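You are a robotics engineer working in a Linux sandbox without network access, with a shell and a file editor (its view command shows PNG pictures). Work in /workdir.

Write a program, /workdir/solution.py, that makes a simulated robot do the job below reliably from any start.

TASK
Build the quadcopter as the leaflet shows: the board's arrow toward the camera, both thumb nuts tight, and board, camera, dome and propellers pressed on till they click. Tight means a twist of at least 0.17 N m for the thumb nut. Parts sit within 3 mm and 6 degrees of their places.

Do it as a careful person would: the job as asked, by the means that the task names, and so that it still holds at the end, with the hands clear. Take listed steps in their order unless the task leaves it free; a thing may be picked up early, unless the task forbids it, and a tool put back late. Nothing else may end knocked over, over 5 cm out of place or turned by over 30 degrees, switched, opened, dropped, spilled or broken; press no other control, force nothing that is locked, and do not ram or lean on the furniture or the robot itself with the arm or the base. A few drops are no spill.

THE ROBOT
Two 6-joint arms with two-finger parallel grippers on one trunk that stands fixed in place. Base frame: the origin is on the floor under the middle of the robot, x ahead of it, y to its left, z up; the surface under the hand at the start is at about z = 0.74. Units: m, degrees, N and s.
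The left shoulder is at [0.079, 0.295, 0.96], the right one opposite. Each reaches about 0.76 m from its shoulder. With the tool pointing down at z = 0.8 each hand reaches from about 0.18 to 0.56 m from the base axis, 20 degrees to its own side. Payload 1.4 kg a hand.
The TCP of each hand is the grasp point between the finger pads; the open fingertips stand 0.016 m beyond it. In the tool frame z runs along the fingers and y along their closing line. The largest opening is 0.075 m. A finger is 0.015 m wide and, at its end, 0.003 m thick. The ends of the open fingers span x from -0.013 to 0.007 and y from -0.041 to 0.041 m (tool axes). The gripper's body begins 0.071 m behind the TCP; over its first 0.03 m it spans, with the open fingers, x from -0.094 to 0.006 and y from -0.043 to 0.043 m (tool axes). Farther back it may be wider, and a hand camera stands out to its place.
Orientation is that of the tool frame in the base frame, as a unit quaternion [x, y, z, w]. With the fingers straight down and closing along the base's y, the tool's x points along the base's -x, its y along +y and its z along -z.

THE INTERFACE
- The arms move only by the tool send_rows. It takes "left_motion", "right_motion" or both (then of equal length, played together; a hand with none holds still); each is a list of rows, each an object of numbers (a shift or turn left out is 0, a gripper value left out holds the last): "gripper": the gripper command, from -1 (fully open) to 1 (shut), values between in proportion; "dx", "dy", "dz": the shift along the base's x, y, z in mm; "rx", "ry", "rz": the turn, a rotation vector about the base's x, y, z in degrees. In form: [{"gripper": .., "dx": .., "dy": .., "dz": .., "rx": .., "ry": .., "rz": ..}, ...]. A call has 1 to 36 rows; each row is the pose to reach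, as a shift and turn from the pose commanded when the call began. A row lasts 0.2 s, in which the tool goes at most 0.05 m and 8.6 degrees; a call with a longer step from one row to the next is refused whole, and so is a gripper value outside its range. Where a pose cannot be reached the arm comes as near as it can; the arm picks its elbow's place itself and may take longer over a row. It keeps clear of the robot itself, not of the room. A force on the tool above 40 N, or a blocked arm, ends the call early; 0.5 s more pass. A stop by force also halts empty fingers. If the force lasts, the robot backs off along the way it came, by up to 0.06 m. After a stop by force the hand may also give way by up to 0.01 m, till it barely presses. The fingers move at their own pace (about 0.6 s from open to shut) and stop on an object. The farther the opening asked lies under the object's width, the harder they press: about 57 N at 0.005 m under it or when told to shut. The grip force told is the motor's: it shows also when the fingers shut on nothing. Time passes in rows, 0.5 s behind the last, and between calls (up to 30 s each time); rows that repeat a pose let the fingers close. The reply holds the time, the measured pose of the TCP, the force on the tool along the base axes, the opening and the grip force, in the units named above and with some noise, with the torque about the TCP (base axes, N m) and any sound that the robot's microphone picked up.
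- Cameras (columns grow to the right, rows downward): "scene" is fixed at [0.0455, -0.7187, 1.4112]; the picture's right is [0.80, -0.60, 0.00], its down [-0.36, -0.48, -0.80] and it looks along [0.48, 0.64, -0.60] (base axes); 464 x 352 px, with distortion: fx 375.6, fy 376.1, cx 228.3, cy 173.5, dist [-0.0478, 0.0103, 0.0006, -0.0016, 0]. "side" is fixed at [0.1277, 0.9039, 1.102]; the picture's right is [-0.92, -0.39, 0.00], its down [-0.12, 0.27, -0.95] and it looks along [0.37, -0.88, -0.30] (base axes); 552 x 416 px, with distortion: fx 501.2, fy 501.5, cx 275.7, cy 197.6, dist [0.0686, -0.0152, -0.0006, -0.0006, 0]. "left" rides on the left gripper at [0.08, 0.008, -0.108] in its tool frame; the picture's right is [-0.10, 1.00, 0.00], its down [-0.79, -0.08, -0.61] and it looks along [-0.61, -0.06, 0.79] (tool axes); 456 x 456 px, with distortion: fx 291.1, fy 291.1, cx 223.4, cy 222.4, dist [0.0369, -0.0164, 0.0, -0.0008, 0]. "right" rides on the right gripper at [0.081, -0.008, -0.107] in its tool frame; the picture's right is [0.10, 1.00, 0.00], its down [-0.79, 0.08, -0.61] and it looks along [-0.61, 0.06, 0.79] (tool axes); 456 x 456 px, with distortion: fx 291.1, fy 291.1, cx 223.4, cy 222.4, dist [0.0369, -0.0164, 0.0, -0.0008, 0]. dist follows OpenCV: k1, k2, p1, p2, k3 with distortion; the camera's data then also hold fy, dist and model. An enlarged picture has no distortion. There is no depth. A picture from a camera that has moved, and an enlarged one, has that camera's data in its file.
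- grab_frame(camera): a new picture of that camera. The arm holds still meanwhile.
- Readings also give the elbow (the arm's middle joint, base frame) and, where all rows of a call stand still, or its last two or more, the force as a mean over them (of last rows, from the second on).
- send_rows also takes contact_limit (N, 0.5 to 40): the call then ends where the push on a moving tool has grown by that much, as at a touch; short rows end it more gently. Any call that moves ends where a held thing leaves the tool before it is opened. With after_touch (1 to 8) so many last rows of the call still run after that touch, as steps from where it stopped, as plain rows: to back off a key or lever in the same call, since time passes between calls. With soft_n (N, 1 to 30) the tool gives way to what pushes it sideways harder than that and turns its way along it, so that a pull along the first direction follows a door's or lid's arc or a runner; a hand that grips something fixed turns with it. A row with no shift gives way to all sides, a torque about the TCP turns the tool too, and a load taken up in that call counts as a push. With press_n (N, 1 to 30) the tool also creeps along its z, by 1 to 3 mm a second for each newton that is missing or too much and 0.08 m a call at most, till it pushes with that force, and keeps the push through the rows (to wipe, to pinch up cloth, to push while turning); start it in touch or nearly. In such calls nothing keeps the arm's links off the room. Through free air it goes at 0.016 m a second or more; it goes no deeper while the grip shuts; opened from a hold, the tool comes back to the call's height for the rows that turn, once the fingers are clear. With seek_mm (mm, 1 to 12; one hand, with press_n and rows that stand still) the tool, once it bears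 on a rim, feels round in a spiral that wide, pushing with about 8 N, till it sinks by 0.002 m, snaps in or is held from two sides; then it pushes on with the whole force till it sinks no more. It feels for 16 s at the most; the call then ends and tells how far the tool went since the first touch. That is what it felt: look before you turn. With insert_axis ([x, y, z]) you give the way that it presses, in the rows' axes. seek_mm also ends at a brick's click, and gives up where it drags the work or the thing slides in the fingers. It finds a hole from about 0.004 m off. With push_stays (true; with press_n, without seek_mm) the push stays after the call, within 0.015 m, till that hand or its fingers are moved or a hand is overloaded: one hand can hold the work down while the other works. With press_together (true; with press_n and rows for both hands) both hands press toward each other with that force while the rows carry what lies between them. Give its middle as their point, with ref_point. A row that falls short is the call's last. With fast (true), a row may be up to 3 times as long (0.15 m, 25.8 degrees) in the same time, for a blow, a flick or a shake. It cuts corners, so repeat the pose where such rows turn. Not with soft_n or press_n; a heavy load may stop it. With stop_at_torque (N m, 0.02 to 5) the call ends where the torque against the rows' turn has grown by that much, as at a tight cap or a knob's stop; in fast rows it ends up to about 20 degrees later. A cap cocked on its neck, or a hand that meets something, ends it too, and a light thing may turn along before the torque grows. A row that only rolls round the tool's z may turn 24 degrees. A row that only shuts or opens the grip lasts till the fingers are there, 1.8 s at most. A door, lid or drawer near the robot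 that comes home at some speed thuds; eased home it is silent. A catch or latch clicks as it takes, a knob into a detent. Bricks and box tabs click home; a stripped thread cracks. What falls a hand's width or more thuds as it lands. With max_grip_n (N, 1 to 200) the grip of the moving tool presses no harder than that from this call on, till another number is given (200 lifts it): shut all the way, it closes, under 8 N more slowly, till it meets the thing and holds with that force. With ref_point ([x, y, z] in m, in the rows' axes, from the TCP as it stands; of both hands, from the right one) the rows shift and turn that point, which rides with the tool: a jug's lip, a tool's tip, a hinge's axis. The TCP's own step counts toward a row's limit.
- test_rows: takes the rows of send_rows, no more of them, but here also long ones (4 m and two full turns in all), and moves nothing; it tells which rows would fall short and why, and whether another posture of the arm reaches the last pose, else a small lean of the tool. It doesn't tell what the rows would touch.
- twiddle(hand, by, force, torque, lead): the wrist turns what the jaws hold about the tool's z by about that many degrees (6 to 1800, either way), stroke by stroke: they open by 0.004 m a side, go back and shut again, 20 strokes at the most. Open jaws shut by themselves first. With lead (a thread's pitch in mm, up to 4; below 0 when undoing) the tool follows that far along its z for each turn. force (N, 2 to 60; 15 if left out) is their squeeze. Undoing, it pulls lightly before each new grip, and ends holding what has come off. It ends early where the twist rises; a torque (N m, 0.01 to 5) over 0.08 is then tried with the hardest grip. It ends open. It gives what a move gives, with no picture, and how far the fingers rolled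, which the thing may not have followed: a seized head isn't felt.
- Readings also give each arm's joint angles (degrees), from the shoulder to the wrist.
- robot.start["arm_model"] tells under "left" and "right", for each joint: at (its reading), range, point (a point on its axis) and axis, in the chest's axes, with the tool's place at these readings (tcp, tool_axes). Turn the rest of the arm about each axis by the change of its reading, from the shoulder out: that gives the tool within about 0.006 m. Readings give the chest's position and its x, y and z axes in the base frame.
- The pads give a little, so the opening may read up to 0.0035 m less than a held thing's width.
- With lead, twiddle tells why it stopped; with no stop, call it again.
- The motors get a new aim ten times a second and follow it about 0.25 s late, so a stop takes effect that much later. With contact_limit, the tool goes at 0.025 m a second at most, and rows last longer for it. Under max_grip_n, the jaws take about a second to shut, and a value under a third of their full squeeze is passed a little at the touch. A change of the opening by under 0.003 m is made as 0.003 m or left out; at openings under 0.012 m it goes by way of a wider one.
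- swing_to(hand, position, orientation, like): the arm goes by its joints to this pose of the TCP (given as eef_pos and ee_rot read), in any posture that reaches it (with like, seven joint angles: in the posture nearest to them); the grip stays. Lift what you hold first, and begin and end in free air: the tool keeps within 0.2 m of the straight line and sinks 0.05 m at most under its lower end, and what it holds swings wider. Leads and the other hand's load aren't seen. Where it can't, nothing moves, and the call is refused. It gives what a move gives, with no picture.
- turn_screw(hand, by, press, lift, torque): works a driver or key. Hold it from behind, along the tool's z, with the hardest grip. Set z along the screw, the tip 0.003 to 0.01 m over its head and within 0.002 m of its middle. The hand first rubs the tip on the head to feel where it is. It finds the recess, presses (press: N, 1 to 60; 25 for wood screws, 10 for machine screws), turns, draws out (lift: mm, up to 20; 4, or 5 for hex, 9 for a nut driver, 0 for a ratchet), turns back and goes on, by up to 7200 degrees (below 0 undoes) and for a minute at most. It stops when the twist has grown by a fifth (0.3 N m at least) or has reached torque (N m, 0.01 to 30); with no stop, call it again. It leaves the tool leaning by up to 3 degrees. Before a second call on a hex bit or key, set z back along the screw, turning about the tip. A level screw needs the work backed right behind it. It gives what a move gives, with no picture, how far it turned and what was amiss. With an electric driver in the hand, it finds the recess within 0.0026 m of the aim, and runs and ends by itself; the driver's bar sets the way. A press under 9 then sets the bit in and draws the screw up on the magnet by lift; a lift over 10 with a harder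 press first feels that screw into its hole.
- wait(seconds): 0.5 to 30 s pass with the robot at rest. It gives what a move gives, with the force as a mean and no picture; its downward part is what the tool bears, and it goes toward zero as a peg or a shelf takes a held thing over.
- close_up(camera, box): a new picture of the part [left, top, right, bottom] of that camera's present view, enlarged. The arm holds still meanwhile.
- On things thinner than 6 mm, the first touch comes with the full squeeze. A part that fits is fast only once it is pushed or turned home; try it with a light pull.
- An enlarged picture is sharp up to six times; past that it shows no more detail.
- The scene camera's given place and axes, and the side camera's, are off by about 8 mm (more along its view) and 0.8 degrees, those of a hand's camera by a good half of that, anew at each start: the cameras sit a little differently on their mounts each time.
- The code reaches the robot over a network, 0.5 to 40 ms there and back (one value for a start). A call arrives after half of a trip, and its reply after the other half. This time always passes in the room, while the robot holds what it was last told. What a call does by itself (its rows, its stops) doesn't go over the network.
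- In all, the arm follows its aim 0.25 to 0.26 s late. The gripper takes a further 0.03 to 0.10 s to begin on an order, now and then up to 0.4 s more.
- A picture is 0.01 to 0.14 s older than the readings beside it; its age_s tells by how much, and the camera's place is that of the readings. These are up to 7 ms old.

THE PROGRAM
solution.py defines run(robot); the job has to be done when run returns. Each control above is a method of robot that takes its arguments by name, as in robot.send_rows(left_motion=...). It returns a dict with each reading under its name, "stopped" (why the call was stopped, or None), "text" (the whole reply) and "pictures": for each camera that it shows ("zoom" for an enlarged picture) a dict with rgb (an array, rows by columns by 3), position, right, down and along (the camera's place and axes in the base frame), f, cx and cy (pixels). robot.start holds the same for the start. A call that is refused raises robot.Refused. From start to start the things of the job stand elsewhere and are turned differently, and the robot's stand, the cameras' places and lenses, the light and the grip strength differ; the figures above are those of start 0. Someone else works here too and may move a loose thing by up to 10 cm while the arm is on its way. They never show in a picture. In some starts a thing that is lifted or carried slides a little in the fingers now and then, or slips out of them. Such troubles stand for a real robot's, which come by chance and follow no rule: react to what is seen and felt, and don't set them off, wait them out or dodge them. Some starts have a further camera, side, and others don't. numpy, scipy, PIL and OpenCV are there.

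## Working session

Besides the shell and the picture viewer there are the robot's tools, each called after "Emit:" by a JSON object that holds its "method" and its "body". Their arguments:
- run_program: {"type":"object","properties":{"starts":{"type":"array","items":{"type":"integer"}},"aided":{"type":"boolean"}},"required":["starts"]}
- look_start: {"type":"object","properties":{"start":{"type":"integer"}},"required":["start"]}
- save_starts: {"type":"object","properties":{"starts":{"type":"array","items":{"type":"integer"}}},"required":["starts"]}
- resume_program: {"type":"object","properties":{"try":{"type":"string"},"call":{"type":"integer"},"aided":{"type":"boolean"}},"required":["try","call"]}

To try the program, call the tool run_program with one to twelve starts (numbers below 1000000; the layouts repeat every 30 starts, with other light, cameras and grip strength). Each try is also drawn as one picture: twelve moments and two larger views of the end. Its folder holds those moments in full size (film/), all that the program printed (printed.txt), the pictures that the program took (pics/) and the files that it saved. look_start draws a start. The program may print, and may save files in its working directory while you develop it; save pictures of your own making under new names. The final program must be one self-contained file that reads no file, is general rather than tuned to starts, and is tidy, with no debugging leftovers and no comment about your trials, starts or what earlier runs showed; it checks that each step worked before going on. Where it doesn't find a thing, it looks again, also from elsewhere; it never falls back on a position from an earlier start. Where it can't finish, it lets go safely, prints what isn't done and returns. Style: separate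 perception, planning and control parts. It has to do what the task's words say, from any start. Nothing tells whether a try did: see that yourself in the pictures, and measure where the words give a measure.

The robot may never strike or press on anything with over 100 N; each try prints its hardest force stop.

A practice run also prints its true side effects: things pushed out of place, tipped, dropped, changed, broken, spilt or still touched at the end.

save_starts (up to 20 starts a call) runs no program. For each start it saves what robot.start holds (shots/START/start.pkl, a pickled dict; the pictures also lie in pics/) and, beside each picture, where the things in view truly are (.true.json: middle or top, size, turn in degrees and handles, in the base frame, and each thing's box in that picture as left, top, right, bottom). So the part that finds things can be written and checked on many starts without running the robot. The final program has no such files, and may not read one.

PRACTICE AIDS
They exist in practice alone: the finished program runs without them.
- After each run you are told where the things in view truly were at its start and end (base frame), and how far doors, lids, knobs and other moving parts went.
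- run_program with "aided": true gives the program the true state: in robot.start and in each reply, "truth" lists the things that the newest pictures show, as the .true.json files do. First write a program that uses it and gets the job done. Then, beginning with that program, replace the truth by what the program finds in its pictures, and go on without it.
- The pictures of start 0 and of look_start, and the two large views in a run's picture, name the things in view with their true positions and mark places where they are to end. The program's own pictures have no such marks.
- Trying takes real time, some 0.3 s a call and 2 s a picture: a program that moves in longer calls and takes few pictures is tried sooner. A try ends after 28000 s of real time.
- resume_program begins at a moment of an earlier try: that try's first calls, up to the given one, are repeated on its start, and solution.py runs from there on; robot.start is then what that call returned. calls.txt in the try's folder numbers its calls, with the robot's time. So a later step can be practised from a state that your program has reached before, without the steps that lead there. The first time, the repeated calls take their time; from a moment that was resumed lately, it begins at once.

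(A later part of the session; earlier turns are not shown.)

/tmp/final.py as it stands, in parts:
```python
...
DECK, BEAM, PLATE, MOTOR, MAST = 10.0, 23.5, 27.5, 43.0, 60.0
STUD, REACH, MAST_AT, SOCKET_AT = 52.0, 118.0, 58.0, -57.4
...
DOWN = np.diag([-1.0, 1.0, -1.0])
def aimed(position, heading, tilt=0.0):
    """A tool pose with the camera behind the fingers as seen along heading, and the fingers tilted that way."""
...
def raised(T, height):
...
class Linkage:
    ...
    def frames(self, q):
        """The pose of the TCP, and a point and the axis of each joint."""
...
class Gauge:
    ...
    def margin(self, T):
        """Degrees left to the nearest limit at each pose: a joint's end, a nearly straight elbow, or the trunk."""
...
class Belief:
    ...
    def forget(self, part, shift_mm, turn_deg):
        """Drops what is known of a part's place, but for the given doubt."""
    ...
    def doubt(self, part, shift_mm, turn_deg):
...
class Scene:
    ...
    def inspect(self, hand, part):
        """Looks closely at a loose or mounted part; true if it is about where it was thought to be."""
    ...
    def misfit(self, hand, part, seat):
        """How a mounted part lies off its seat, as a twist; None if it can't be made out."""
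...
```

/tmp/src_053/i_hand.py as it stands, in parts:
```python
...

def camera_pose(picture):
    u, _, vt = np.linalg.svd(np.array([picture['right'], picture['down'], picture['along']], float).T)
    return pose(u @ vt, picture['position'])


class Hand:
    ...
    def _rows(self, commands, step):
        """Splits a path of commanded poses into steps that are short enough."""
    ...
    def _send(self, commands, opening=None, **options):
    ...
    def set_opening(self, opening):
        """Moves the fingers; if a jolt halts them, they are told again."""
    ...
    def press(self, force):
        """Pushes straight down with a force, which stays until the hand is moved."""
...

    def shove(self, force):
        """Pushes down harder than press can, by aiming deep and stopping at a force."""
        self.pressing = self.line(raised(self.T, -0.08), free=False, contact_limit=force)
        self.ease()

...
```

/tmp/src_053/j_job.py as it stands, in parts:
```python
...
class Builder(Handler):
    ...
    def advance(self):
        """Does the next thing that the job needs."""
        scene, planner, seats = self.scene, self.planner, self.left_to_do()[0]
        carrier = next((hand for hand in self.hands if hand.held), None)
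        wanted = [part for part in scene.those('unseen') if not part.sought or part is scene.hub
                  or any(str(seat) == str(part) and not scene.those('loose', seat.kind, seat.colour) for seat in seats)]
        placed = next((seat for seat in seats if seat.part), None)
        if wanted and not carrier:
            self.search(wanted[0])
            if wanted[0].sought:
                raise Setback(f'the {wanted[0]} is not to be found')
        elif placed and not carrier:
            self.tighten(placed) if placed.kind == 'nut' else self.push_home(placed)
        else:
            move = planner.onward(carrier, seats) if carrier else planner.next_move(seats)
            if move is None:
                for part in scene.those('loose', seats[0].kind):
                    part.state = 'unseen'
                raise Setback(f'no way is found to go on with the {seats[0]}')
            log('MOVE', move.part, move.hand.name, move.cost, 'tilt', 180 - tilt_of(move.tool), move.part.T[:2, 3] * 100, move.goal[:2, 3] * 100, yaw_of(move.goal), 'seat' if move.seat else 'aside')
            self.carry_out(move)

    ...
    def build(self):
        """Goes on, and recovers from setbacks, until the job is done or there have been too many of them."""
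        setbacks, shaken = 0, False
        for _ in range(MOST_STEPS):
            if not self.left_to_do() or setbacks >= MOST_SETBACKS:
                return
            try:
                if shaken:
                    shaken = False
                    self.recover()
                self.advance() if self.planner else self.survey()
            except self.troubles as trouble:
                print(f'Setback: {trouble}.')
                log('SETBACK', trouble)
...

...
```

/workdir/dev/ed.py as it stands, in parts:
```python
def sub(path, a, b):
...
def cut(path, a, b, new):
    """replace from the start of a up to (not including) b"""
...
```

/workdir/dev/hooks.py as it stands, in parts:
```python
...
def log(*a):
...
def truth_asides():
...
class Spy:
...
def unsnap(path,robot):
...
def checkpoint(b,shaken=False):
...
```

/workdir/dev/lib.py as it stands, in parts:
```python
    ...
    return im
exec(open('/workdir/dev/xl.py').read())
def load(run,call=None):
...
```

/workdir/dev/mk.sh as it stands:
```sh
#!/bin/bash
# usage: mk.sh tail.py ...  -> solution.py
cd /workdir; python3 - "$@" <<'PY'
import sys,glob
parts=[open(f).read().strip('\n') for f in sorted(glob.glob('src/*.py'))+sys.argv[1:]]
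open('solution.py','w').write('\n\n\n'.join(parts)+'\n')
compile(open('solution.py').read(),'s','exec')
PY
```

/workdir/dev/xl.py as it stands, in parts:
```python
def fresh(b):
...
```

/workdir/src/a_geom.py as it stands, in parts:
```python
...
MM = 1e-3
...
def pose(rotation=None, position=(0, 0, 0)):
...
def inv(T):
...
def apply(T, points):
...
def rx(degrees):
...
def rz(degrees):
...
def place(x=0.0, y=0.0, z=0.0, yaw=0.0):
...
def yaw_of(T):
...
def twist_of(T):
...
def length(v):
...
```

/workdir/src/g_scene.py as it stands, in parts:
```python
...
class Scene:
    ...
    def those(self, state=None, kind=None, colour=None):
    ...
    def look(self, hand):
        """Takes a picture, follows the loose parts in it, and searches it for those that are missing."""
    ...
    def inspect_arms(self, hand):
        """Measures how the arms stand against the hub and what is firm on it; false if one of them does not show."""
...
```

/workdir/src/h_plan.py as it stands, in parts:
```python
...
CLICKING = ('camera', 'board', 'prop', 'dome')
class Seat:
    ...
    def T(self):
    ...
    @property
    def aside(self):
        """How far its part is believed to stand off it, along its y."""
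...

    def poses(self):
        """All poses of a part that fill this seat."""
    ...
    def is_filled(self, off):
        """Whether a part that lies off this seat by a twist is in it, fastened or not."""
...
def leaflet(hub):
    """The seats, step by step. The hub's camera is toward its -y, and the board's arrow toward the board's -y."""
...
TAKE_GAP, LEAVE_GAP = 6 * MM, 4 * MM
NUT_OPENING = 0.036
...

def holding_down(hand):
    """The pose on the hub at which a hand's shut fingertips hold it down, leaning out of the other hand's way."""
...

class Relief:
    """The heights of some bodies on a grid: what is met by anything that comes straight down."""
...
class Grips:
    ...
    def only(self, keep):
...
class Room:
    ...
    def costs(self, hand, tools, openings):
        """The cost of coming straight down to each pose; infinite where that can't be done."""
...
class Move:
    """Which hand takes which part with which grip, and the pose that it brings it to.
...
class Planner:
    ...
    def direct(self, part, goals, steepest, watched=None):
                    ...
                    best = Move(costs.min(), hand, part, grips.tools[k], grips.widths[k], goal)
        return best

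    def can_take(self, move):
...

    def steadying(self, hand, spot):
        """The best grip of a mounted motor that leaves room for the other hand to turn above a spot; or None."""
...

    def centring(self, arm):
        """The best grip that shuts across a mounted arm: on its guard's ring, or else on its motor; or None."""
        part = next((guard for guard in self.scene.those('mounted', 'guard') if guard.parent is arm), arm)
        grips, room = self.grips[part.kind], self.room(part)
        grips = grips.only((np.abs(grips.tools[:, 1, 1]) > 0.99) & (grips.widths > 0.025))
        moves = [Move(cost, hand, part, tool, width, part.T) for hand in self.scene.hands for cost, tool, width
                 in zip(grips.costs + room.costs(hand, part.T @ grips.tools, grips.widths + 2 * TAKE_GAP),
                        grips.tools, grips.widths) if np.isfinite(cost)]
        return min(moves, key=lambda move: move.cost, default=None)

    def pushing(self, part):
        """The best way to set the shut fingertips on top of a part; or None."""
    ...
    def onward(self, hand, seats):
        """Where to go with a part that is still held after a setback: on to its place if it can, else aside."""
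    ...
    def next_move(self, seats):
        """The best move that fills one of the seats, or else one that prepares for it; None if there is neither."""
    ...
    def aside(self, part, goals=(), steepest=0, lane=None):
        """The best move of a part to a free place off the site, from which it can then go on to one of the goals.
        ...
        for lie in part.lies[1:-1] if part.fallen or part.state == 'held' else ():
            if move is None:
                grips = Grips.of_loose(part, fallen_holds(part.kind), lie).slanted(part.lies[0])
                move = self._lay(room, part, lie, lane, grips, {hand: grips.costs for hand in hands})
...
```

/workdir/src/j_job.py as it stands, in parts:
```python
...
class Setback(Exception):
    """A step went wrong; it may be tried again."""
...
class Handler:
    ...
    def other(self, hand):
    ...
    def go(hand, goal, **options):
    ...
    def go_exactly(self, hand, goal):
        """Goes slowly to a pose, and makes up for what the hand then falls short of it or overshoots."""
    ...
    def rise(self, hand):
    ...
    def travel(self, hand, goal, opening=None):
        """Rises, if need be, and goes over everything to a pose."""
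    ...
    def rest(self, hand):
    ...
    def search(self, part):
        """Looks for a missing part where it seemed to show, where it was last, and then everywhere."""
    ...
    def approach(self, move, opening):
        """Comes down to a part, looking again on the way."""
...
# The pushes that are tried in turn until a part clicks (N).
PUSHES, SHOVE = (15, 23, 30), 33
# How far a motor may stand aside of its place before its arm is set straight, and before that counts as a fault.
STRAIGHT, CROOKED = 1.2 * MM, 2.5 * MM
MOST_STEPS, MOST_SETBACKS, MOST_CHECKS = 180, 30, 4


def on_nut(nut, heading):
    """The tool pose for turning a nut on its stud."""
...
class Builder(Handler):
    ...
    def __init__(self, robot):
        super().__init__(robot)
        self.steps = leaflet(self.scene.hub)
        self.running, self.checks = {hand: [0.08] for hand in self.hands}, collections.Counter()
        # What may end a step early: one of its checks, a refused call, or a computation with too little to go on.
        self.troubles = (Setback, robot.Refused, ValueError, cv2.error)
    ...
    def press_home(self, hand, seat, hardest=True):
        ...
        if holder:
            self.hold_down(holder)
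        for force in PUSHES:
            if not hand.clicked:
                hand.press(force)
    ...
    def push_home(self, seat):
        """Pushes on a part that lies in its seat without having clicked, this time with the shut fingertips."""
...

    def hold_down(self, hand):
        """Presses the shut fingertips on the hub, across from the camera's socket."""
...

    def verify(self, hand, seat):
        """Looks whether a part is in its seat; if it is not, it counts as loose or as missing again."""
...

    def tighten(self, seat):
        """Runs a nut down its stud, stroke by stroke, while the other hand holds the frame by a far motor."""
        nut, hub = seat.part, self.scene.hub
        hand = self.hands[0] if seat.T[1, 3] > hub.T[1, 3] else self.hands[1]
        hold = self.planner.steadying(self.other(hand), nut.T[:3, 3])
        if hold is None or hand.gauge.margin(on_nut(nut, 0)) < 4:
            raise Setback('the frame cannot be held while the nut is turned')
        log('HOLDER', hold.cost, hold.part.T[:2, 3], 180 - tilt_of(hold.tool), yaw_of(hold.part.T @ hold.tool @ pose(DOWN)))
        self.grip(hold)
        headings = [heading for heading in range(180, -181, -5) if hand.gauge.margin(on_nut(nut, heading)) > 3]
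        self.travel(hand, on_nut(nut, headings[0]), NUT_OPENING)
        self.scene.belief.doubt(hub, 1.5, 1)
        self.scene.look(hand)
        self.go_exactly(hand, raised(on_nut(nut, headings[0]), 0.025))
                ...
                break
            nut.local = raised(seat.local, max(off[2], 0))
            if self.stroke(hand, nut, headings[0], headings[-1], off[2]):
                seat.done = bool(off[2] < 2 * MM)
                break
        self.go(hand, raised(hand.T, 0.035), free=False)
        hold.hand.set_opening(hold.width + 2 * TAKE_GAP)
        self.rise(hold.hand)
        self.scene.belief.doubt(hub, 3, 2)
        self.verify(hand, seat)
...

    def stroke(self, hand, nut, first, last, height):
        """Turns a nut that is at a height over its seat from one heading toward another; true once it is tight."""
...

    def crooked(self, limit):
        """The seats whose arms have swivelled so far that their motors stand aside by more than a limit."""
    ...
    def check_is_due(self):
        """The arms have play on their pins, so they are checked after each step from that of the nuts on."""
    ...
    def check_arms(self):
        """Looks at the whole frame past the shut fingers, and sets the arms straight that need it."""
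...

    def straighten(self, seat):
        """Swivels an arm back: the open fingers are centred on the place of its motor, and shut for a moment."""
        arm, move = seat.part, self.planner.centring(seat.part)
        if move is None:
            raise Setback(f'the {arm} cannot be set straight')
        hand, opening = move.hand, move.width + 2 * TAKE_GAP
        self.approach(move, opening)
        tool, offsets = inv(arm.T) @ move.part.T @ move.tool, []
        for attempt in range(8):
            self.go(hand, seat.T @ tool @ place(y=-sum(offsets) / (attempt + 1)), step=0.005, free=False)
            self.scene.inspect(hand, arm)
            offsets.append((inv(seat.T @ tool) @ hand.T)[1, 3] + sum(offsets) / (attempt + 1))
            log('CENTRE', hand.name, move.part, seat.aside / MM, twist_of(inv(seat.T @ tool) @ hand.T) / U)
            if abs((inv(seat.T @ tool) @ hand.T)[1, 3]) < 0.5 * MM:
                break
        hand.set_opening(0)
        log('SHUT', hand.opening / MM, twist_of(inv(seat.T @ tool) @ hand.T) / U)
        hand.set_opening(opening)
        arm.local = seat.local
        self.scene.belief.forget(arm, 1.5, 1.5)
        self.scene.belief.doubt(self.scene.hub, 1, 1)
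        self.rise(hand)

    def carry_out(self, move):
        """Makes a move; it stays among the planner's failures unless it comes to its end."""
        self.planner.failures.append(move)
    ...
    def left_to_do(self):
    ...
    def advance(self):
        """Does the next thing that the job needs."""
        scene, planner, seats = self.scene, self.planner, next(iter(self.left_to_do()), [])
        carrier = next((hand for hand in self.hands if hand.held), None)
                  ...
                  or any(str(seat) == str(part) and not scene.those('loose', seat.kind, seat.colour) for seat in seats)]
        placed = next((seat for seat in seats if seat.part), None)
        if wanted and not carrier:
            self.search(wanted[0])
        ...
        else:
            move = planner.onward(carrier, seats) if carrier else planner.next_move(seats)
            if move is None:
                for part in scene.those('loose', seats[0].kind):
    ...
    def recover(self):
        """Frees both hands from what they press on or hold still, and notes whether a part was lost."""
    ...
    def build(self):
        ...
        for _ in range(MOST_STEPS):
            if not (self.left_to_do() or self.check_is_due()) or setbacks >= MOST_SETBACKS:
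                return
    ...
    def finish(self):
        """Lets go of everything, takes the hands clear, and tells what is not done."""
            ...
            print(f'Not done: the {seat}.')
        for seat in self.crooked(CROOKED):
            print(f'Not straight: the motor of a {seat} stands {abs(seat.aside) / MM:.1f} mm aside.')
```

```bash
cd /workdir && cp -r src /tmp/src_057 && cat > /tmp/e.py <<'PY'
exec(open('/workdir/dev/ed.py').read())
sub('i_hand.py','''def camera_pose(picture):''','''# How far each joint gives under a torque (degrees per N m).
GIVE = np.array([0.72, 0.72, 0.72, 4.6, 4.6, 4.6])


def camera_pose(picture):''')
sub('i_hand.py','''    def shove(self, force):''','''    def bear_down(self, force):
        """Aims each joint beyond where it stands by what it gives while the fingertips bear a weight."""
        joints = self.linkage.frames(self.angles)[1]
        torques = -force * np.cross(joints[:, 1], apply(self.read, (0, 0, 0.016)) - joints[:, 0])[:, 2]
        self._send(list(self._rows([self.linkage.frames(self.angles + self.bias + GIVE * torques)[0]], 0.006)))

    def shove(self, force):''')
cut('h_plan.py','def holding_down(hand):','class Relief:','''def holding_down(hand, spot=None):
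    """The pose on the hub at which a hand's shut fingertips hold it down, leaning out of the other hand's way.

    Unless another spot is given, they stand on the deck, across from the camera's socket.
    """
    spot = np.array([-22 * hand.side, MAST_AT, DECK]) * MM if spot is None else spot
    return pose(rz(90 - 10 * hand.side) @ rx(-47 * hand.side) @ DOWN, spot) @ place(z=-16 * MM)


''')
cut('h_plan.py','    def steadying(self, hand, spot):','    def pushing(self, part):','''    def centring(self, arm):
        """The best grip that shuts on a mounted arm's motor from both sides of the arm; or None."""
        grips, room = self.grips['arm'], self.room(arm)
        grips = grips.only((np.abs(grips.tools[:, 1, 1]) > 0.99) & (grips.widths > 0.025))
        moves = [Move(cost, hand, arm, tool, width, arm.T) for hand in self.scene.hands for cost, tool, width
                 in zip(grips.costs + room.costs(hand, arm.T @ grips.tools, grips.widths + 2 * TAKE_GAP),
                        grips.tools, grips.widths) if np.isfinite(cost)]
        return min(moves, key=lambda move: move.cost, default=None)

''')
cut('j_job.py','    def hold_down(self, hand):','    def verify(self, hand, seat):','''    def hold_down(self, hand, spot=None):
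        """Sets the shut fingertips on a spot of the hub, from which they can hold it down."""
        hub, local = self.scene.hub, holding_down(hand, spot)
        self.travel(hand, raised(hub.T @ local @ place(z=-0.09), 0.02), 0)
        self.scene.look(hand)
        self.go(hand, raised(hub.T @ local @ place(z=-0.015), 0.015))
        self.scene.look(hand)
        self.go(hand, raised(hub.T @ local, 0.003), step=0.01)
        if length((hand.T - hub.T @ local)[:3, 3]) > 0.012:
            raise Setback('the hub cannot be held down')
        log('HOLD', twist_of(inv(hub.T @ local) @ hand.T) / U)

''')
sub('j_job.py','''            self.hold_down(holder)
''','''            self.hold_down(holder)
            holder.press(4)
''')
cut('j_job.py','    def tighten(self, seat):','        headings = [heading for','''    def tighten(self, seat):
        """Runs a nut down its stud, stroke by stroke, while the other hand bears down on the other nut."""
        nut, hub = seat.part, self.scene.hub
        hand = self.hands[0] if seat.T[1, 3] > hub.T[1, 3] else self.hands[1]
        holder, twin = self.other(hand), next(part for part in self.scene.those('mounted', 'nut') if part is not nut)
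        if hand.gauge.margin(on_nut(nut, 0)) < 4:
            raise Setback('the nut is out of reach')
        self.rest(hand)
        self.hold_down(holder, apply(twin.local, (0, 0, 21 * MM)))
        self.go(holder, raised(holder.T, -0.004), free=False)
        holder.bear_down(BEARING)
        log('BEAR', (holder.T - hub.T @ holding_down(holder, apply(twin.local, (0, 0, 21 * MM))))[:3, 3] / MM, holder.reply[holder.name + '_force'])
''')
sub('j_job.py','''        hold.hand.set_opening(hold.width + 2 * TAKE_GAP)
        self.rise(hold.hand)
''','''        self.rise(holder)
''')
sub('j_job.py','''            nut.local = raised(seat.local, max(off[2], 0))
''','''            nut.local = raised(seat.local, max(off[2], 0))
            log('FRAME', hub.T[:2, 3] / MM, yaw_of(hub.T), 'holder', (holder.T - hub.T @ holding_down(holder, apply(twin.local, (0, 0, 21 * MM))))[:3, 3] / MM, hand.reply[holder.name + '_force'], truth_asides())
''')
sub('j_job.py','''PUSHES, SHOVE = (15, 23, 30), 33
''','''PUSHES, SHOVE = (15, 23, 30), 33
# The weight with which the frame is held on the table while a nut is turned (N).
BEARING = 14
''')
sub('j_job.py','''        placed = next((seat for seat in seats if seat.part), None)
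''','''        placed = next((seat for seat in seats if seat.part and (seat.kind != 'nut' or all(s.part for s in seats))), None)
''')
sub('j_job.py','''        pairs''' if False else '''            move = planner.onward(carrier, seats) if carrier else planner.next_move(seats)
''','''            seats = [seat for seat in seats if not seat.part] or seats
            move = planner.onward(carrier, seats) if carrier else planner.next_move(seats)
''')
PY
python3 /tmp/e.py && cat > /tmp/x.py <<'PY'
def measure(b,hand):
    hub=b.scene.hub
    b.rest(b.other(hand)); b.travel(hand, hub.T @ aimed((0, -0.04, 0.15), 90), 0); b.scene.look(hand); ok=b.scene.inspect_arms(hand)
    log('ARMS',ok,hand.name,yaw_of(hub.T),hub.T[:2,3]/MM,np.array([seat.aside for seat in b.steps[2]]) / MM, truth_asides())
def run(robot):
    b=fresh(unsnap('/workdir/runs/053_start234/snap_473.pkl',Spy(robot)))
    L,R=b.hands
    while not all(s.part for s in b.steps[4]): b.advance()
    checkpoint(b)
    measure(b,R)
    for s in b.steps[4]:
        try: b.tighten(s)
        except Setback as e: log('SETBACK',e); b.recover()
        checkpoint(b)
        measure(b,R)
    b.finish()
PY
dev/mk.sh dev/hooks.py dev/xl.py /tmp/x.py
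```

```text
(no output)
```

Emit:
{"method": "resume_program", "body": {"try": "053_start234", "call": 473, "aided": true}}

```text
start 234: the program ran to its end; ended at 894 s after 362 calls; force stops 0; side effects: none; picture: runs/058_start234/film.png
truly, at the start (base frame, m): quadcopter hub middle [0.456, 0.058, 0.773], turned -89.0 degrees; motor arm middle [0.253, -0.18, 0.765], turned -85.0 degrees; rotor guard middle [0.578, -0.185, 0.754], turned -94.0 degrees; motor arm middle [0.262, 0.27, 0.765], turned 109.0 degrees; rotor guard middle [0.551, 0.263, 0.754], turned 87.0 degrees; motor arm middle [0.374, 0.315, 0.765], turned 167.0 degrees; rotor guard middle [0.551, 0.386, 0.754], turned 97.0 degrees; motor arm middle [0.427, -0.23, 0.765], turned -93.0 degrees; rotor guard middle [0.73, -0.318, 0.754], turned 151.0 degrees; top plate middle [0.44, -0.1, 0.748], turned 0.0 degrees; flight battery middle [0.596, 0.152, 0.755], turned -119.0 degrees; kit propeller middle [0.334, -0.272, 0.748], turned -11.0 degrees; kit propeller middle [0.273, 0.106, 0.748], turned -29.0 degrees; kit propeller middle [0.31, 0.403, 0.748], turned -18.0 degrees; kit propeller middle [0.422, -0.366, 0.748], turned 0.0 degrees; control board middle [0.276, 0.008, 0.745], turned -15.0 degrees
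truly, at the end (base frame, m): quadcopter hub middle [0.359, 0.041, 0.773], turned -94.0 degrees; motor arm middle [0.296, -0.015, 0.766], turned -137.0 degrees; rotor guard middle [0.578, -0.185, 0.754], turned -94.0 degrees; motor arm middle [0.303, 0.105, 0.766], turned 133.0 degrees; rotor guard middle [0.551, 0.263, 0.754], turned 87.0 degrees; motor arm middle [0.423, 0.097, 0.766], turned 42.0 degrees; rotor guard middle [0.551, 0.386, 0.754], turned 97.0 degrees; motor arm middle [0.415, -0.022, 0.766], turned -48.0 degrees; rotor guard middle [0.667, -0.326, 0.754], turned 137.0 degrees; top plate middle [0.359, 0.042, 0.772], turned -95.0 degrees; flight battery middle [0.596, 0.152, 0.755], turned -119.0 degrees; kit propeller middle [0.334, -0.272, 0.748], turned -11.0 degrees; kit propeller middle [0.376, 0.237, 0.748], turned 1.0 degrees; kit propeller middle [0.31, 0.403, 0.748], turned -18.0 degrees; kit propeller middle [0.422, -0.366, 0.748], turned 0.0 degrees; control board middle [0.359, 0.041, 0.756], turned -94.0 degrees
Not done: the yellow guard.
Not done: the yellow guard.
Not done: the yellow guard.
Not done: the yellow guard.
Not done: the blue prop.
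Not done: the orange prop.
Not done: the blue prop.
Not done: the orange prop.
Not done: the teal battery.
Not done: the white dome.
Not straight: the motor of a red arm stands 3.0 mm aside.
```

```bash
cd /workdir && grep -E "ARMS|BEAR|HOLD |FRAME|SETBACK|SNAP|misfit" runs/058_start234/log.txt | cut -c1-260; grep TURN runs/058_start234/log.txt | awk '$6>0.09' | cut -c1-150
```

```text
520 457s misfit purple nut 0.85 115.40 [-0.43  0.49  7.17  0.21  0.22 -0.76]
520 457s SNAP 520
530 466s ARMS True right -90.68 [353.29  43.3 ] [-0.16 -0.09 -0.44  0.32] TRUTH@530 hub -91.0 a-0.6(+0) | a+0.1(+0) | a+1.5(+0) | a+0.8(+1)
536 473s HOLD [ 0.74  3.57 -1.4  -0.22 -0.05  0.21]
538 476s BEAR [ 0.5   1.91 -1.07] [1.1, -2.9, 14.2]
545 482s misfit purple nut 0.75 111.40 [-0.24  0.35  5.65 -0.69 -0.33 -1.62]
545 482s FRAME [352.96  43.19] -90.63 holder [ 0.84  2.11 -1.07] [-1.7, -0.5, 11.9] TRUTH@545 hub -91.0 a-0.6(+0) | a+0.1(+0) | a+1.5(+0) | a+0.8(+1)
555 500s misfit purple nut 0.73 114.60 [-0.36  0.61  4.81 -0.46 -0.23  3.02]
555 500s FRAME [353.16  43.26] -90.70 holder [ 0.71  2.05 -1.07] [-0.9, -1.3, 14.5] TRUTH@555 hub -91.0 a-0.6(+0) | a+0.1(+0) | a+0.1(+0) | a+0.8(+1)
565 518s misfit purple nut 0.73 113.60 [-0.32  0.42  4.31 -1.02  0.2  -2.34]
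565 518s FRAME [353.96  43.91] -90.76 holder [-0.03  1.4  -1.07] [-0.7, -1.0, 12.6] TRUTH@565 hub -91.0 a+0.1(+0) | a-0.6(+0) | a+0.1(+0) | a+0.1(+1)
575 536s misfit purple nut 0.74 113.40 [-0.1   0.51  3.61 -0.83 -0.11 -1.02]
575 536s FRAME [353.67  43.5 ] -90.85 holder [ 0.37  1.82 -1.07] [-1.1, -1.5, 13.9] TRUTH@575 hub -91.0 a+0.1(+0) | a-0.6(+0) | a+0.1(+0) | a+0.1(+1)
584 554s misfit purple nut 0.72 117.20 [-0.25  0.81  2.86 -0.47  0.04  4.22]
584 554s FRAME [354.1   44.27] -91.03 holder [ 0.14  1.06 -1.07] [-0.4, -1.1, 12.5] TRUTH@584 hub -91.0 a-0.6(+0) | a-0.6(+0) | a-0.7(+0) | a+0.8(+1)
594 572s misfit purple nut 0.73 114.20 [-0.04  0.55  2.38 -0.87  0.4  -5.39]
594 572s FRAME [354.47  44.73] -91.37 holder [ 0.14  0.61 -1.07] [-1.2, -0.4, 13.5] TRUTH@594 hub -92.0 a+0.1(+1) | a+0.9(+1) | a+0.1(+1) | a+0.9(+2)
612 595s misfit purple nut 0.73 115.20 [ 0.18  0.75  1.78 -0.41 -0.5   1.91]
612 595s FRAME [355.07  45.18] -91.43 holder [-0.39  0.15 -1.07] [-0.8, -1.7, 13.4] TRUTH@612 hub -92.0 a-0.5(+1) | a+0.1(+1) | a+0.8(+1) | a+1.6(+2)
630 617s misfit purple nut 0.72 114.60 [ 0.01  0.56  1.27 -0.73  0.09 -2.4 ]
630 617s FRAME [354.97  45.05] -91.52 holder [-0.19  0.29 -1.07] [-0.3, -0.9, 12.0] TRUTH@630 hub -92.0 a-0.5(+0) | a+0.1(+1) | a+0.8(+1) | a+1.6(+2)
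647 639s misfit purple nut 0.74 113.80 [ 0.19  0.52  0.39 -0.87  0.06  1.71]
647 639s FRAME [354.97  45.19] -91.51 holder [-0.2   0.15 -1.07] [0.4, -0.7, 12.8] TRUTH@647 hub -92.0 a-0.5(+0) | a+0.1(+1) | a+0.1(+2) | a+1.5(+2)
664 661s misfit purple nut 0.72 115.20 [ 0.16  0.75 -0.25 -0.6  -0.24  4.15]
664 661s FRAME [355.29  45.94] -91.76 holder [-0.24 -0.6  -1.07] [-0.4, -0.5, 12.8] TRUTH@664 hub -92.0 a-1.3(+0) | a+0.1(+1) | a+0.9(+2) | a+0.9(+2)
681 676s misfit purple nut 0.87 114.80 [ 0.08  0.92  0.99  0.03  0.34 -4.94]
681 676s SNAP 681
690 683s ARMS True right -92.56 [355.2   46.93] [0.49 0.9  1.8  2.3 ] TRUTH@690 hub -93.0 a-0.5(+1) | a+0.9(+1) | a+1.6(+2) | a+1.7(+3)
697 694s HOLD [ 0.83 -1.97 -1.51 -0.13  0.05 -0.48]
699 696s BEAR [-0.93 -0.53 -0.78] [3.1, 0.8, 11.6]
705 703s misfit purple nut 0.72 115.40 [ 0.08 -0.2   6.39 -0.77 -0.8  -0.41]
705 703s FRAME [353.77  46.89] -92.56 holder [ 0.47 -1.09 -0.78] [2.1, 1.1, 13.0] TRUTH@705 hub -93.0 a-0.5(+1) | a+0.9(+1) | a+1.6(+2) | a+1.7(+3)
715 721s misfit purple nut 0.71 114.00 [ 0.16 -0.38  5.92 -0.72 -0.68 -6.19]
715 721s FRAME [353.98  46.84] -92.63 holder [ 0.17 -1.03 -0.78] [1.6, 1.0, 11.9] TRUTH@715 hub -93.0 a+0.2(+1) | a+1.6(+1) | a+0.9(+2) | a+0.9(+3)
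724 738s misfit purple nut 0.70 114.00 [-0.18 -0.27  4.83 -1.07 -0.3   5.22]
724 738s FRAME [354.13  46.42] -92.76 holder [-0.12 -0.61 -0.78] [0.5, 1.2, 12.0] TRUTH@724 hub -93.0 a+0.2(+1) | a+1.6(+1) | a+0.9(+2) | a+0.9(+3)
733 755s misfit purple nut 0.72 113.00 [-0.35 -0.23  4.   -1.23 -0.29  1.43]
733 755s FRAME [354.38  45.93] -92.81 holder [-0.43 -0.11 -0.78] [1.7, 0.9, 11.2] TRUTH@733 hub -93.0 a+0.2(+1) | a+1.6(+1) | a+0.9(+2) | a+0.9(+3)
743 773s misfit purple nut 0.71 110.40 [-0.13 -0.22  3.82 -0.89 -0.27 -5.81]
743 773s FRAME [354.05  45.88] -92.87 holder [-0.17 -0.06 -0.78] [1.7, 0.8, 11.8] TRUTH@743 hub -93.0 a+0.2(+1) | a+0.2(+1) | a+0.2(+2) | a+1.6(+2)
752 790s misfit purple nut 0.71 115.00 [ 0.04 -0.25  3.32 -0.68 -0.71  7.14]
752 790s FRAME [353.99  45.91] -92.89 holder [-0.13 -0.09 -0.78] [0.0, -0.4, 12.1] TRUTH@752 hub -93.0 a+0.2(+1) | a+0.2(+1) | a+0.2(+2) | a+1.6(+2)
762 808s misfit purple nut 0.68 114.20 [ 0.03 -0.35  2.74 -1.2  -0.15  0.8 ]
762 808s FRAME [353.54  45.81] -92.97 holder [ 0.23  0.02 -0.78] [1.1, 0.1, 10.2] TRUTH@762 hub -93.0 a+0.2(+1) | a+0.2(+1) | a+0.2(+2) | a+1.6(+2)
772 825s misfit purple nut 0.71 109.80 [ 0.07 -0.44  2.3  -0.9  -0.66 -1.05]
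772 825s FRAME [353.87  45.84] -92.99 holder [-0.12 -0.01 -0.78] [-0.5, -0.5, 11.6] TRUTH@772 hub -93.0 a+0.2(+1) | a+0.2(+1) | a+0.9(+2) | a+1.6(+2)
789 846s misfit purple nut 0.72 114.00 [-0.11 -0.44  1.35 -0.86 -0.39 -3.91]
789 846s FRAME [353.51  45.49] -93.13 holder [ 0.09  0.35 -0.78] [0.7, 1.0, 12.3] TRUTH@789 hub -93.0 a+0.2(+1) | a+0.2(+1) | a+0.9(+2) | a+0.9(+2)
807 869s misfit purple nut 0.69 112.40 [ 0.09 -0.53  1.   -1.08 -0.29  1.73]
807 869s FRAME [353.02  45.82] -92.93 holder [ 0.8   0.   -0.78] [-0.1, 1.2, 11.3] TRUTH@807 hub -94.0 a+1.7(+2) | a+0.9(+2) | a+2.3(+2) | a+2.4(+3)
824 883s misfit purple nut 0.80 113.40 [-0.44 -0.06  0.25  0.06  0.76  3.14]
824 883s SNAP 824
833 888s ARMS True right -94.15 [353.84  45.7 ] [2.13 1.5  2.39 2.99] TRUTH@833 hub -94.0 a+0.9(+1) | a+0.3(+1) | a+0.3(+2) | a+0.9(+2)
672 670s TURN -48 0.07 0.25 24.00 [ 2.06 -0.07  0.48  0.1   0.48 -1.93]
673 671s TURN -56 0.07 0.20 24.00 [ 1.84 -0.23  0.22  0.06  0.24 -2.13]
674 671s TURN -64 0.07 0.27 24.00 [ 1.94 -0.3   0.21  0.22  0.39 -2.69]
675 672s TURN -72 0.07 0.27 23.70 [ 1.39 -0.29  0.18  0.11  0.45 -2.19]
676 673s TURN -80 0.07 0.23 23.40 [ 0.67  0.05  0.05  0.2   0.05 -2.08]
814 876s TURN 27 0.08 0.14 23.70 [ 0.34 -1.08 -0.58  0.03  0.55 -1.75]
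815 877s TURN 19 0.08 0.14 23.70 [ 0.2  -1.29 -0.57  0.09  0.22 -2.2 ]
816 878s TURN 11 0.08 0.20 23.70 [ 0.41 -1.17 -0.55  0.05  0.36 -2.08]
817 879s TURN 3 0.08 0.28 23.70 [ 0.42 -1.32 -0.26  0.05  0.29 -2.47]
818 880s TURN -5 0.08 0.25 23.70 [ 0.31 -1.   -0.69 -0.09  0.13 -2.44]
819 880s TURN -13 0.08 0.41 23.70 [ 0.45 -1.26 -0.81  0.09 -0.04 -2.86]
```

```bash
cd /workdir && cat > /tmp/x.py <<'PY'
def measure(b,hand):
    hub=b.scene.hub
    b.rest(b.other(hand)); b.travel(hand, hub.T @ aimed((0, -0.04, 0.15), 90), 0); b.scene.look(hand); ok=b.scene.inspect_arms(hand)
    log('ARMS',ok,hand.name,yaw_of(hub.T),hub.T[:2,3]/MM,np.array([seat.aside for seat in b.steps[2]]) / MM, truth_asides())
def run(robot):
    global BEARING
    b=fresh(unsnap('/workdir/runs/058_start234/snap_681.pkl',Spy(robot)))
    L,R=b.hands
    measure(b,R)
    for s in b.steps[2][::-1]:
        try: b.straighten(s)
        except Setback as e: log('SETBACK',e); b.recover()
        measure(b,R)
    measure(b,L)
    checkpoint(b)
    BEARING=24
    b.tighten(b.steps[4][1])
    measure(b,R)
    measure(b,L)
    b.finish()
PY
dev/mk.sh dev/hooks.py dev/xl.py /tmp/x.py; tail -3 runs/058_start234/calls.txt; head -3 runs/058_start234/calls.txt
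```

```text
833 889.1 s close_up
834 890.2 s send_rows
835 893.7 s send_rows
1 0.8 s swing_to
2 3.4 s send_rows
3 4.1 s swing_to
```

Emit:
{"method": "resume_program", "body": {"try": "058_start234", "call": 681, "aided": true}}

```text
start 234: the program ran to its end; ended at 985 s after 269 calls; force stops 0; side effects: none; picture: runs/059_start234/film.png
truly, at the start (base frame, m): quadcopter hub middle [0.456, 0.058, 0.773], turned -89.0 degrees; motor arm middle [0.253, -0.18, 0.765], turned -85.0 degrees; rotor guard middle [0.578, -0.185, 0.754], turned -94.0 degrees; motor arm middle [0.262, 0.27, 0.765], turned 109.0 degrees; rotor guard middle [0.551, 0.263, 0.754], turned 87.0 degrees; motor arm middle [0.374, 0.315, 0.765], turned 167.0 degrees; rotor guard middle [0.551, 0.386, 0.754], turned 97.0 degrees; motor arm middle [0.427, -0.23, 0.765], turned -93.0 degrees; rotor guard middle [0.73, -0.318, 0.754], turned 151.0 degrees; top plate middle [0.44, -0.1, 0.748], turned 0.0 degrees; flight battery middle [0.596, 0.152, 0.755], turned -119.0 degrees; kit propeller middle [0.334, -0.272, 0.748], turned -11.0 degrees; kit propeller middle [0.273, 0.106, 0.748], turned -29.0 degrees; kit propeller middle [0.31, 0.403, 0.748], turned -18.0 degrees; kit propeller middle [0.422, -0.366, 0.748], turned 0.0 degrees; control board middle [0.276, 0.008, 0.745], turned -15.0 degrees
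truly, at the end (base frame, m): quadcopter hub middle [0.359, 0.043, 0.773], turned -95.0 degrees; motor arm middle [0.294, -0.013, 0.766], turned -138.0 degrees; rotor guard middle [0.578, -0.185, 0.754], turned -94.0 degrees; motor arm middle [0.303, 0.107, 0.766], turned 132.0 degrees; rotor guard middle [0.551, 0.263, 0.754], turned 87.0 degrees; motor arm middle [0.423, 0.098, 0.766], turned 41.0 degrees; rotor guard middle [0.551, 0.386, 0.754], turned 97.0 degrees; motor arm middle [0.414, -0.022, 0.766], turned -49.0 degrees; rotor guard middle [0.667, -0.326, 0.754], turned 137.0 degrees; top plate middle [0.358, 0.043, 0.772], turned -95.0 degrees; flight battery middle [0.596, 0.152, 0.755], turned -119.0 degrees; kit propeller middle [0.334, -0.272, 0.748], turned -11.0 degrees; kit propeller middle [0.376, 0.237, 0.748], turned 1.0 degrees; kit propeller middle [0.31, 0.403, 0.748], turned -18.0 degrees; kit propeller middle [0.422, -0.366, 0.748], turned 0.0 degrees; thumb nut middle [0.363, 0.095, 0.778], turned -96.0 degrees
Not done: the yellow guard.
Not done: the yellow guard.
Not done: the yellow guard.
Not done: the yellow guard.
Not done: the blue prop.
Not done: the orange prop.
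Not done: the blue prop.
Not done: the orange prop.
Not done: the teal battery.
Not done: the white dome.
Not straight: the motor of a red arm stands 2.8 mm aside.
```

```bash
cd /workdir && grep -E "ARMS|BEAR|HOLD |FRAME|SETBACK|SNAP|CENTRE|SHUT" runs/059_start234/log.txt | cut -c1-230; grep TURN runs/059_start234/log.txt | awk '$6>0.09' | cut -c1-150
```

```text
690 683s ARMS True right -92.54 [354.91  46.9 ] [0.47 0.93 1.8  2.28] TRUTH@690 hub -93.0 a-0.5(+1) | a+0.9(+1) | a+1.6(+2) | a+1.7(+3)
699 690s CENTRE right red arm 2.27 [ 0.77  0.14  0.13 -0.01  0.21 -0.12]
700 691s SHUT 26.60 [ 0.25  0.33  0.24  0.05  0.14 -0.08]
710 696s ARMS True right -92.84 [355.61  46.59] [0.89 1.38 2.35 0.09] TRUTH@710 hub -93.0 a-0.5(+1) | a+0.9(+1) | a+1.6(+2) | a+0.9(+0)
720 708s CENTRE left red arm 2.20 [-1.22 -1.33 -0.04 -0.17 -0.17  0.24]
722 709s CENTRE left red arm 2.20 [-1.55  0.03 -0.08 -0.1  -0.14  0.11]
723 710s SHUT 26.20 [-0.62 -0.67  0.16  0.23 -0.18  0.09]
734 719s ARMS True right -93.45 [355.17  46.83] [1.93 1.11 2.1  1.17] TRUTH@734 hub -94.0 a+1.0(+2) | a+0.9(+2) | a+1.7(+2) | a+1.0(+2)
744 730s CENTRE left white arm 1.36 [-0.87  1.02  0.92 -0.07  0.04  0.12]
746 731s CENTRE left white arm 1.34 [-0.18  0.51  0.2  -0.12  0.01 -0.21]
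748 732s CENTRE left white arm 1.32 [-0.86 -0.29 -0.28  0.02 -0.03  0.09]
749 733s SHUT 26.20 [-2.01 -1.06 -0.5  -0.01 -0.1   0.08]
760 742s ARMS True right -94.03 [355.29  46.64] [2.87 1.19 2.29 2.21] TRUTH@760 hub -94.0 a+1.0(+2) | a+0.3(+1) | a+1.7(+2) | a+1.0(+2)
769 750s CENTRE right white arm 2.97 [ 0.65 -0.91  2.08  0.2   0.26 -0.18]
771 750s CENTRE right white arm 2.94 [ 0.47  0.26  0.81  0.16  0.24 -0.18]
772 751s SHUT 26.60 [ 0.8  -0.27  0.87  0.31 -0.03 -0.28]
782 756s ARMS True right -94.13 [355.38  46.61] [0.46 1.5  2.53 2.39] TRUTH@782 hub -94.0 a-0.4(+0) | a+0.3(+1) | a+1.7(+2) | a+1.0(+2)
791 765s ARMS True left -94.14 [355.63  46.58] [0.44 1.45 2.57 2.43] TRUTH@791 hub -94.0 a-0.4(+0) | a+0.3(+1) | a+1.7(+2) | a+1.0(+2)
791 765s SNAP 791
797 772s HOLD [ 1.52 -1.82 -2.68 -0.42 -0.09 -0.26]
799 776s BEAR [-1.2   3.45 -2.32] [5.4, 0.4, 18.7]
805 783s FRAME [355.24  46.13] -94.24 holder [-1.16  3.75 -2.33] [2.3, -0.4, 20.6] TRUTH@805 hub -94.0 a-0.4(+0) | a+0.3(+1) | a+1.7(+2) | a+1.0(+2)
815 801s FRAME [355.22  46.5 ] -94.15 holder [-1.05  3.36 -2.33] [1.5, 0.1, 19.7] TRUTH@815 hub -94.0 a-0.4(+0) | a+0.9(+1) | a+1.7(+2) | a+1.0(+2)
826 820s FRAME [354.7  46.6] -94.13 holder [-0.5   3.26 -2.33] [1.4, 0.3, 20.4] TRUTH@826 hub -94.0 a-0.4(+0) | a+0.9(+1) | a+1.7(+2) | a+1.0(+2)
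836 837s FRAME [354.76  46.49] -94.09 holder [-0.51  3.36 -2.33] [1.1, 0.0, 20.1] TRUTH@836 hub -94.0 a+0.4(+0) | a+0.3(+1) | a+0.9(+2) | a+1.7(+2)
845 854s FRAME [354.32  46.7 ] -93.97 holder [ 0.05  3.14 -2.32] [1.0, 0.9, 19.3] TRUTH@845 hub -94.0 a-0.4(+0) | a+0.3(+1) | a+0.9(+2) | a+1.7(+2)
855 872s FRAME [353.8   46.96] -94.02 holder [ 0.52  2.89 -2.32] [1.6, 0.6, 19.0] TRUTH@855 hub -94.0 a-0.4(+0) | a+0.3(+1) | a+0.9(+2) | a+1.0(+2)
865 889s FRAME [353.59  46.93] -94.06 holder [ 0.68  2.92 -2.32] [0.7, 0.0, 19.5] TRUTH@865 hub -94.0 a-0.4(+0) | a+0.3(+1) | a+0.9(+2) | a+1.0(+2)
875 907s FRAME [354.07  46.69] -94.20 holder [ 0.05  3.17 -2.32] [0.8, -0.5, 19.1] TRUTH@875 hub -94.0 a-0.4(+0) | a+0.3(+1) | a+1.7(+2) | a+1.0(+2)
893 929s FRAME [353.65  46.67] -94.20 holder [ 0.47  3.2  -2.32] [0.6, -0.3, 19.7] TRUTH@893 hub -94.0 a-0.4(+0) | a+0.9(+1) | a+1.7(+2) | a+1.0(+2)
911 951s FRAME [352.91  47.23] -94.16 holder [ 1.25  2.63 -2.32] [1.1, 0.3, 19.8] TRUTH@911 hub -94.0 a-0.4(+0) | a+0.3(+1) | a+0.9(+1) | a+1.0(+2)
939 972s ARMS True right -94.87 [353.05  47.25] [0.91 1.14 2.24 2.8 ] TRUTH@939 hub -95.0 a+0.4(+1) | a+1.0(+1) | a+1.8(+2) | a+1.1(+2)
948 981s ARMS True left -94.91 [353.25  47.1 ] [0.75 1.   2.32 2.77] TRUTH@948 hub -95.0 a+0.4(+1) | a+1.0(+1) | a+1.8(+2) | a+1.1(+2)
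916 956s TURN 99 0.06 0.10 24.00 [ 1.42 -0.64  1.09 -0.15  0.28 -0.57]
917 957s TURN 75 0.06 0.15 24.00 [ 2.06 -0.48  1.61 -0.17  0.46 -1.16]
918 958s TURN 67 0.06 0.14 24.00 [ 1.88 -0.44  1.54 -0.14  0.39 -1.13]
921 961s TURN 27 0.06 0.21 24.00 [ 1.13 -0.43  0.87  0.1   0.2  -1.72]
922 962s TURN 19 0.06 0.15 24.00 [ 1.15 -0.65  0.86  0.17  0.33 -1.84]
923 962s TURN 11 0.06 0.33 24.00 [ 1.68 -0.86  1.52  0.17 -0.   -2.04]
924 963s TURN 3 0.06 0.24 24.00 [ 1.22 -0.61  0.91  0.26  0.14 -2.45]
925 964s TURN -5 0.06 0.38 24.00 [ 1.15 -0.9   0.99  0.24  0.19 -2.65]
```

```bash
cd /workdir && cat > /tmp/e.py <<'PY'
exec(open('/workdir/dev/ed.py').read())
cut('j_job.py','# The weight with which the frame','def on_nut(','''# The height over its seat down to which a nut is run before it is made tight.
NEARLY_DOWN = 2 * MM
# The weights with which the frame is held on the table while a nut is run down, and while it is made tight (N).
BEARINGS = (12, 22)
# How far an arm's motor falls behind the hub as its nut is made tight.
LAG = 0.5 * MM
# How far a motor may stand aside before its arm is set straight, and before that counts as a fault.
STRAIGHT, CROOKED = 0.9 * MM, 2.7 * MM
MOST_STEPS, MOST_SETBACKS, MOST_CHECKS = 180, 30, 4


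''')
cut('j_job.py','    def tighten(self, seat):','    def stroke(self','''    def fasten(self, seats):
        """Takes the nuts a step on: both are run nearly down, then each is made tight with its arms straight."""
        seat = max(seats, key=lambda seat: seat.off[2])
        if seat.off[2] > NEARLY_DOWN:
            self.turn_nut(seat, BEARINGS[0], NEARLY_DOWN)
        else:
            self.square_arms(seat)
            self.turn_nut(seat, BEARINGS[1])
            self.check_arms(self.hands[1])

    def turn_nut(self, seat, bearing, until=-np.inf):
        """Turns a nut, stroke by stroke, down to a height or tight, while the other hand bears on the other nut."""
        nut, hub = seat.part, self.scene.hub
        hand = self.hands[0] if seat.T[1, 3] > hub.T[1, 3] else self.hands[1]
        holder, twin = self.other(hand), next(part for part in self.scene.those('mounted', 'nut') if part is not nut)
        headings = [heading for heading in range(180, -181, -5) if hand.gauge.margin(on_nut(nut, heading)) > 3]
        if len(headings) < 10:
            raise Setback('the nut is out of reach')
        self.rest(hand)
        self.hold_down(holder, apply(twin.local, (0, 0, 21 * MM)))
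        self.go(holder, raised(holder.T, -0.004), free=False)
        holder.bear_down(bearing)
        log('BEAR', (holder.T - hub.T @ holding_down(holder, apply(twin.local, (0, 0, 21 * MM))))[:3, 3] / MM, holder.reply[holder.name + '_force'])
        self.travel(hand, on_nut(nut, headings[0]), NUT_OPENING)
        self.scene.belief.doubt(hub, 1.5, 1)
        self.scene.look(hand)
        self.go_exactly(hand, raised(on_nut(nut, headings[0]), 0.025))
        for _ in range(18):
            self.scene.belief.doubt(hub, 1, 0.7)
            self.scene.look(hand)
            off = self.scene.misfit(hand, nut, seat.local)
            if off is None or not seat.is_filled(off):
                break
            nut.local = raised(seat.local, max(off[2], 0))
            log('FRAME', off[2] / MM, hub.T[:2, 3] / MM, yaw_of(hub.T), 'holder', (holder.T - hub.T @ holding_down(holder, apply(twin.local, (0, 0, 21 * MM))))[:3, 3] / MM, hand.reply[holder.name + '_force'], truth_asides())
            if off[2] < until:
                break
            if self.stroke(hand, nut, headings[0], headings[-1], off[2]):
                seat.done = bool(off[2] < NEARLY_DOWN)
                break
        if seat.done:
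            nut.local = seat.local
        self.go(hand, raised(hand.T, 0.035), free=False)
        self.rise(holder)
        self.scene.belief.doubt(hub, 3, 2)
        self.verify(hand, seat)
        if not seat.done and seat.off[2] > until:
            raise Setback('the nut is not tight')

''')
cut('j_job.py','    def crooked(self, limit):','    def straighten(self, seat):','''    def check_arms(self, hand):
        """Looks at the whole frame past the shut fingers, to see how its arms stand."""
        hub = self.scene.hub
        self.rest(self.other(hand))
        self.travel(hand, hub.T @ aimed((0, -0.04, 0.15), 90), 0)
        self.scene.look(hand)
        if hub.state == 'unseen' or not self.scene.inspect_arms(hand):
            raise Setback('the arms cannot be made out')
        log('ARMS', hand.name, yaw_of(hub.T), np.array([seat.off[1] for seat in self.arms]) / MM, truth_asides())

    def square_arms(self, nut_seat):
        """Sets straight the two arms beside a nut, which can swivel on their pins until that nut clamps them."""
        while self.checks[nut_seat] < MOST_CHECKS:
            self.checks[nut_seat] += 1
            self.check_arms(self.hands[self.checks[nut_seat] % 2])
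            crooked = [seat for seat in self.arms
                       if seat.local[0, 3] * nut_seat.local[0, 3] > 0 and abs(seat.off[1] + LAG) > STRAIGHT]
            if not crooked:
                return
            for seat in crooked:
                self.straighten(seat)

''')
cut('j_job.py','    def straighten(self, seat):','    def carry_out(self','''    def straighten(self, seat):
        """Swivels an arm back: the open fingers are centred on the place for its motor, and shut for a moment."""
        arm, move = seat.part, self.planner.centring(seat.part)
        if move is None:
            raise Setback(f'the {arm} cannot be set straight')
        hand, opening, misses = move.hand, move.width + 2 * TAKE_GAP, []
        self.approach(move, opening)
        for attempt in range(6):
            tool, allowance = place(y=-LAG) @ move.tool, sum(misses) / (attempt + 1)
            self.go(hand, seat.T @ tool @ place(y=-allowance), step=0.005, free=False)
            self.scene.inspect(hand, arm)
            miss = (inv(seat.T @ tool) @ hand.T)[1, 3]
            log('CENTRE', hand.name, arm, seat.off[1] / MM, twist_of(inv(seat.T @ tool) @ hand.T) / U)
            if abs(miss) < 0.5 * MM:
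                break
            misses.append(miss + allowance)
        hand.set_opening(0)
        log('SHUT', hand.opening / MM, twist_of(inv(seat.T @ tool) @ hand.T) / U)
        hand.set_opening(opening)
        arm.local = seat.local
        self.scene.belief.forget(arm, 1.5, 1.5)
        self.scene.belief.doubt(self.scene.hub, 1, 1)
        self.rise(hand)

''')
cut('j_job.py','        placed = next((seat for seat in seats if seat.part and','            if move is None:\n                for part in scene.those','''        placed = [seat for seat in seats if seat.part]
        if wanted and not carrier:
            self.search(wanted[0])
            if wanted[0].sought:
                raise Setback(f'the {wanted[0]} is not to be found')
        elif placed and seats[0].kind in CLICKING and not carrier:
            self.push_home(placed[0])
        elif placed == seats and not carrier:
            self.fasten(seats)
        else:
            seats = [seat for seat in seats if seat not in placed] or seats
            move = planner.onward(carrier, seats) if carrier else planner.next_move(seats)
''')
sub('j_job.py',"self.scene, self.planner, next(iter(self.left_to_do()), [])","self.scene, self.planner, self.left_to_do()[0]")
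sub('j_job.py',"if not (self.left_to_do() or self.check_is_due()) or setbacks","if not self.left_to_do() or setbacks")
sub('j_job.py','''        self.steps = leaflet(self.scene.hub)
''','''        self.steps = leaflet(self.scene.hub)
        self.arms = next(step for step in self.steps if step[0].kind == 'arm')
''')
cut('j_job.py','        for seat in self.crooked(CROOKED):',None,'''        for seat in self.arms:
            if seat.done and abs(seat.off[1]) > CROOKED:
                print(f'Not straight: the motor of a {seat} stands {abs(seat.off[1]) / MM:.1f} mm aside.')
''')
cut('h_plan.py','    def aside(self):','    def poses(self):','''    def off(self):
        """How far its part is believed to lie off it, along its own axes."""
        return (inv(self.local) @ self.part.local)[:3, 3]

''')
sub('/workdir/dev/xl.py',"    return b\ndef side","    b.arms=b.steps[2]\n    return b\ndef side")
PY
python3 /tmp/e.py && python3 dev/final.py /tmp/final.py && sed -n '/    def advance/,/    def recover/p' src/j_job.py
```

```text
2615 lines
unused ['run']
undefined []
    def advance(self):
        """Does the next thing that the job needs."""
        scene, planner, seats = self.scene, self.planner, self.left_to_do()[0]
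        carrier = next((hand for hand in self.hands if hand.held), None)
        wanted = [part for part in scene.those('unseen') if not part.sought or part is scene.hub
                  or any(str(seat) == str(part) and not scene.those('loose', seat.kind, seat.colour) for seat in seats)]
        placed = [seat for seat in seats if seat.part]
        if wanted and not carrier:
            self.search(wanted[0])
            if wanted[0].sought:
                raise Setback(f'the {wanted[0]} is not to be found')
        elif placed and seats[0].kind in CLICKING and not carrier:
            self.push_home(placed[0])
        elif placed == seats and not carrier:
            self.fasten(seats)
        else:
            seats = [seat for seat in seats if seat not in placed] or seats
            move = planner.onward(carrier, seats) if carrier else planner.next_move(seats)
            if move is None:
                for part in scene.those('loose', seats[0].kind):
                    part.state = 'unseen'
                raise Setback(f'no way is found to go on with the {seats[0]}')
            log('MOVE', move.part, move.hand.name, move.cost, 'tilt', 180 - tilt_of(move.tool), move.part.T[:2, 3] * 100, move.goal[:2, 3] * 100, yaw_of(move.goal), 'seat' if move.seat else 'aside')
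            self.carry_out(move)

    def recover(self):
```

```bash
cd /workdir && cat > /tmp/x.py <<'PY'
def run(robot):
    global MOST_SETBACKS
    b=fresh(unsnap('/workdir/runs/058_start234/snap_520.pkl',Spy(robot)))
    while b.left_to_do()[0][0].kind=='nut':
        try: b.advance()
        except Setback as e: log('SETBACK',e); b.recover()
        checkpoint(b)
    log('RETEST')
    for s in b.steps[4][:1]:
        s.done=False; b.turn_nut(s,22)
    b.check_arms(b.hands[0])
    b.finish()
PY
dev/mk.sh dev/hooks.py dev/xl.py /tmp/x.py
```

```text
(no output)
```

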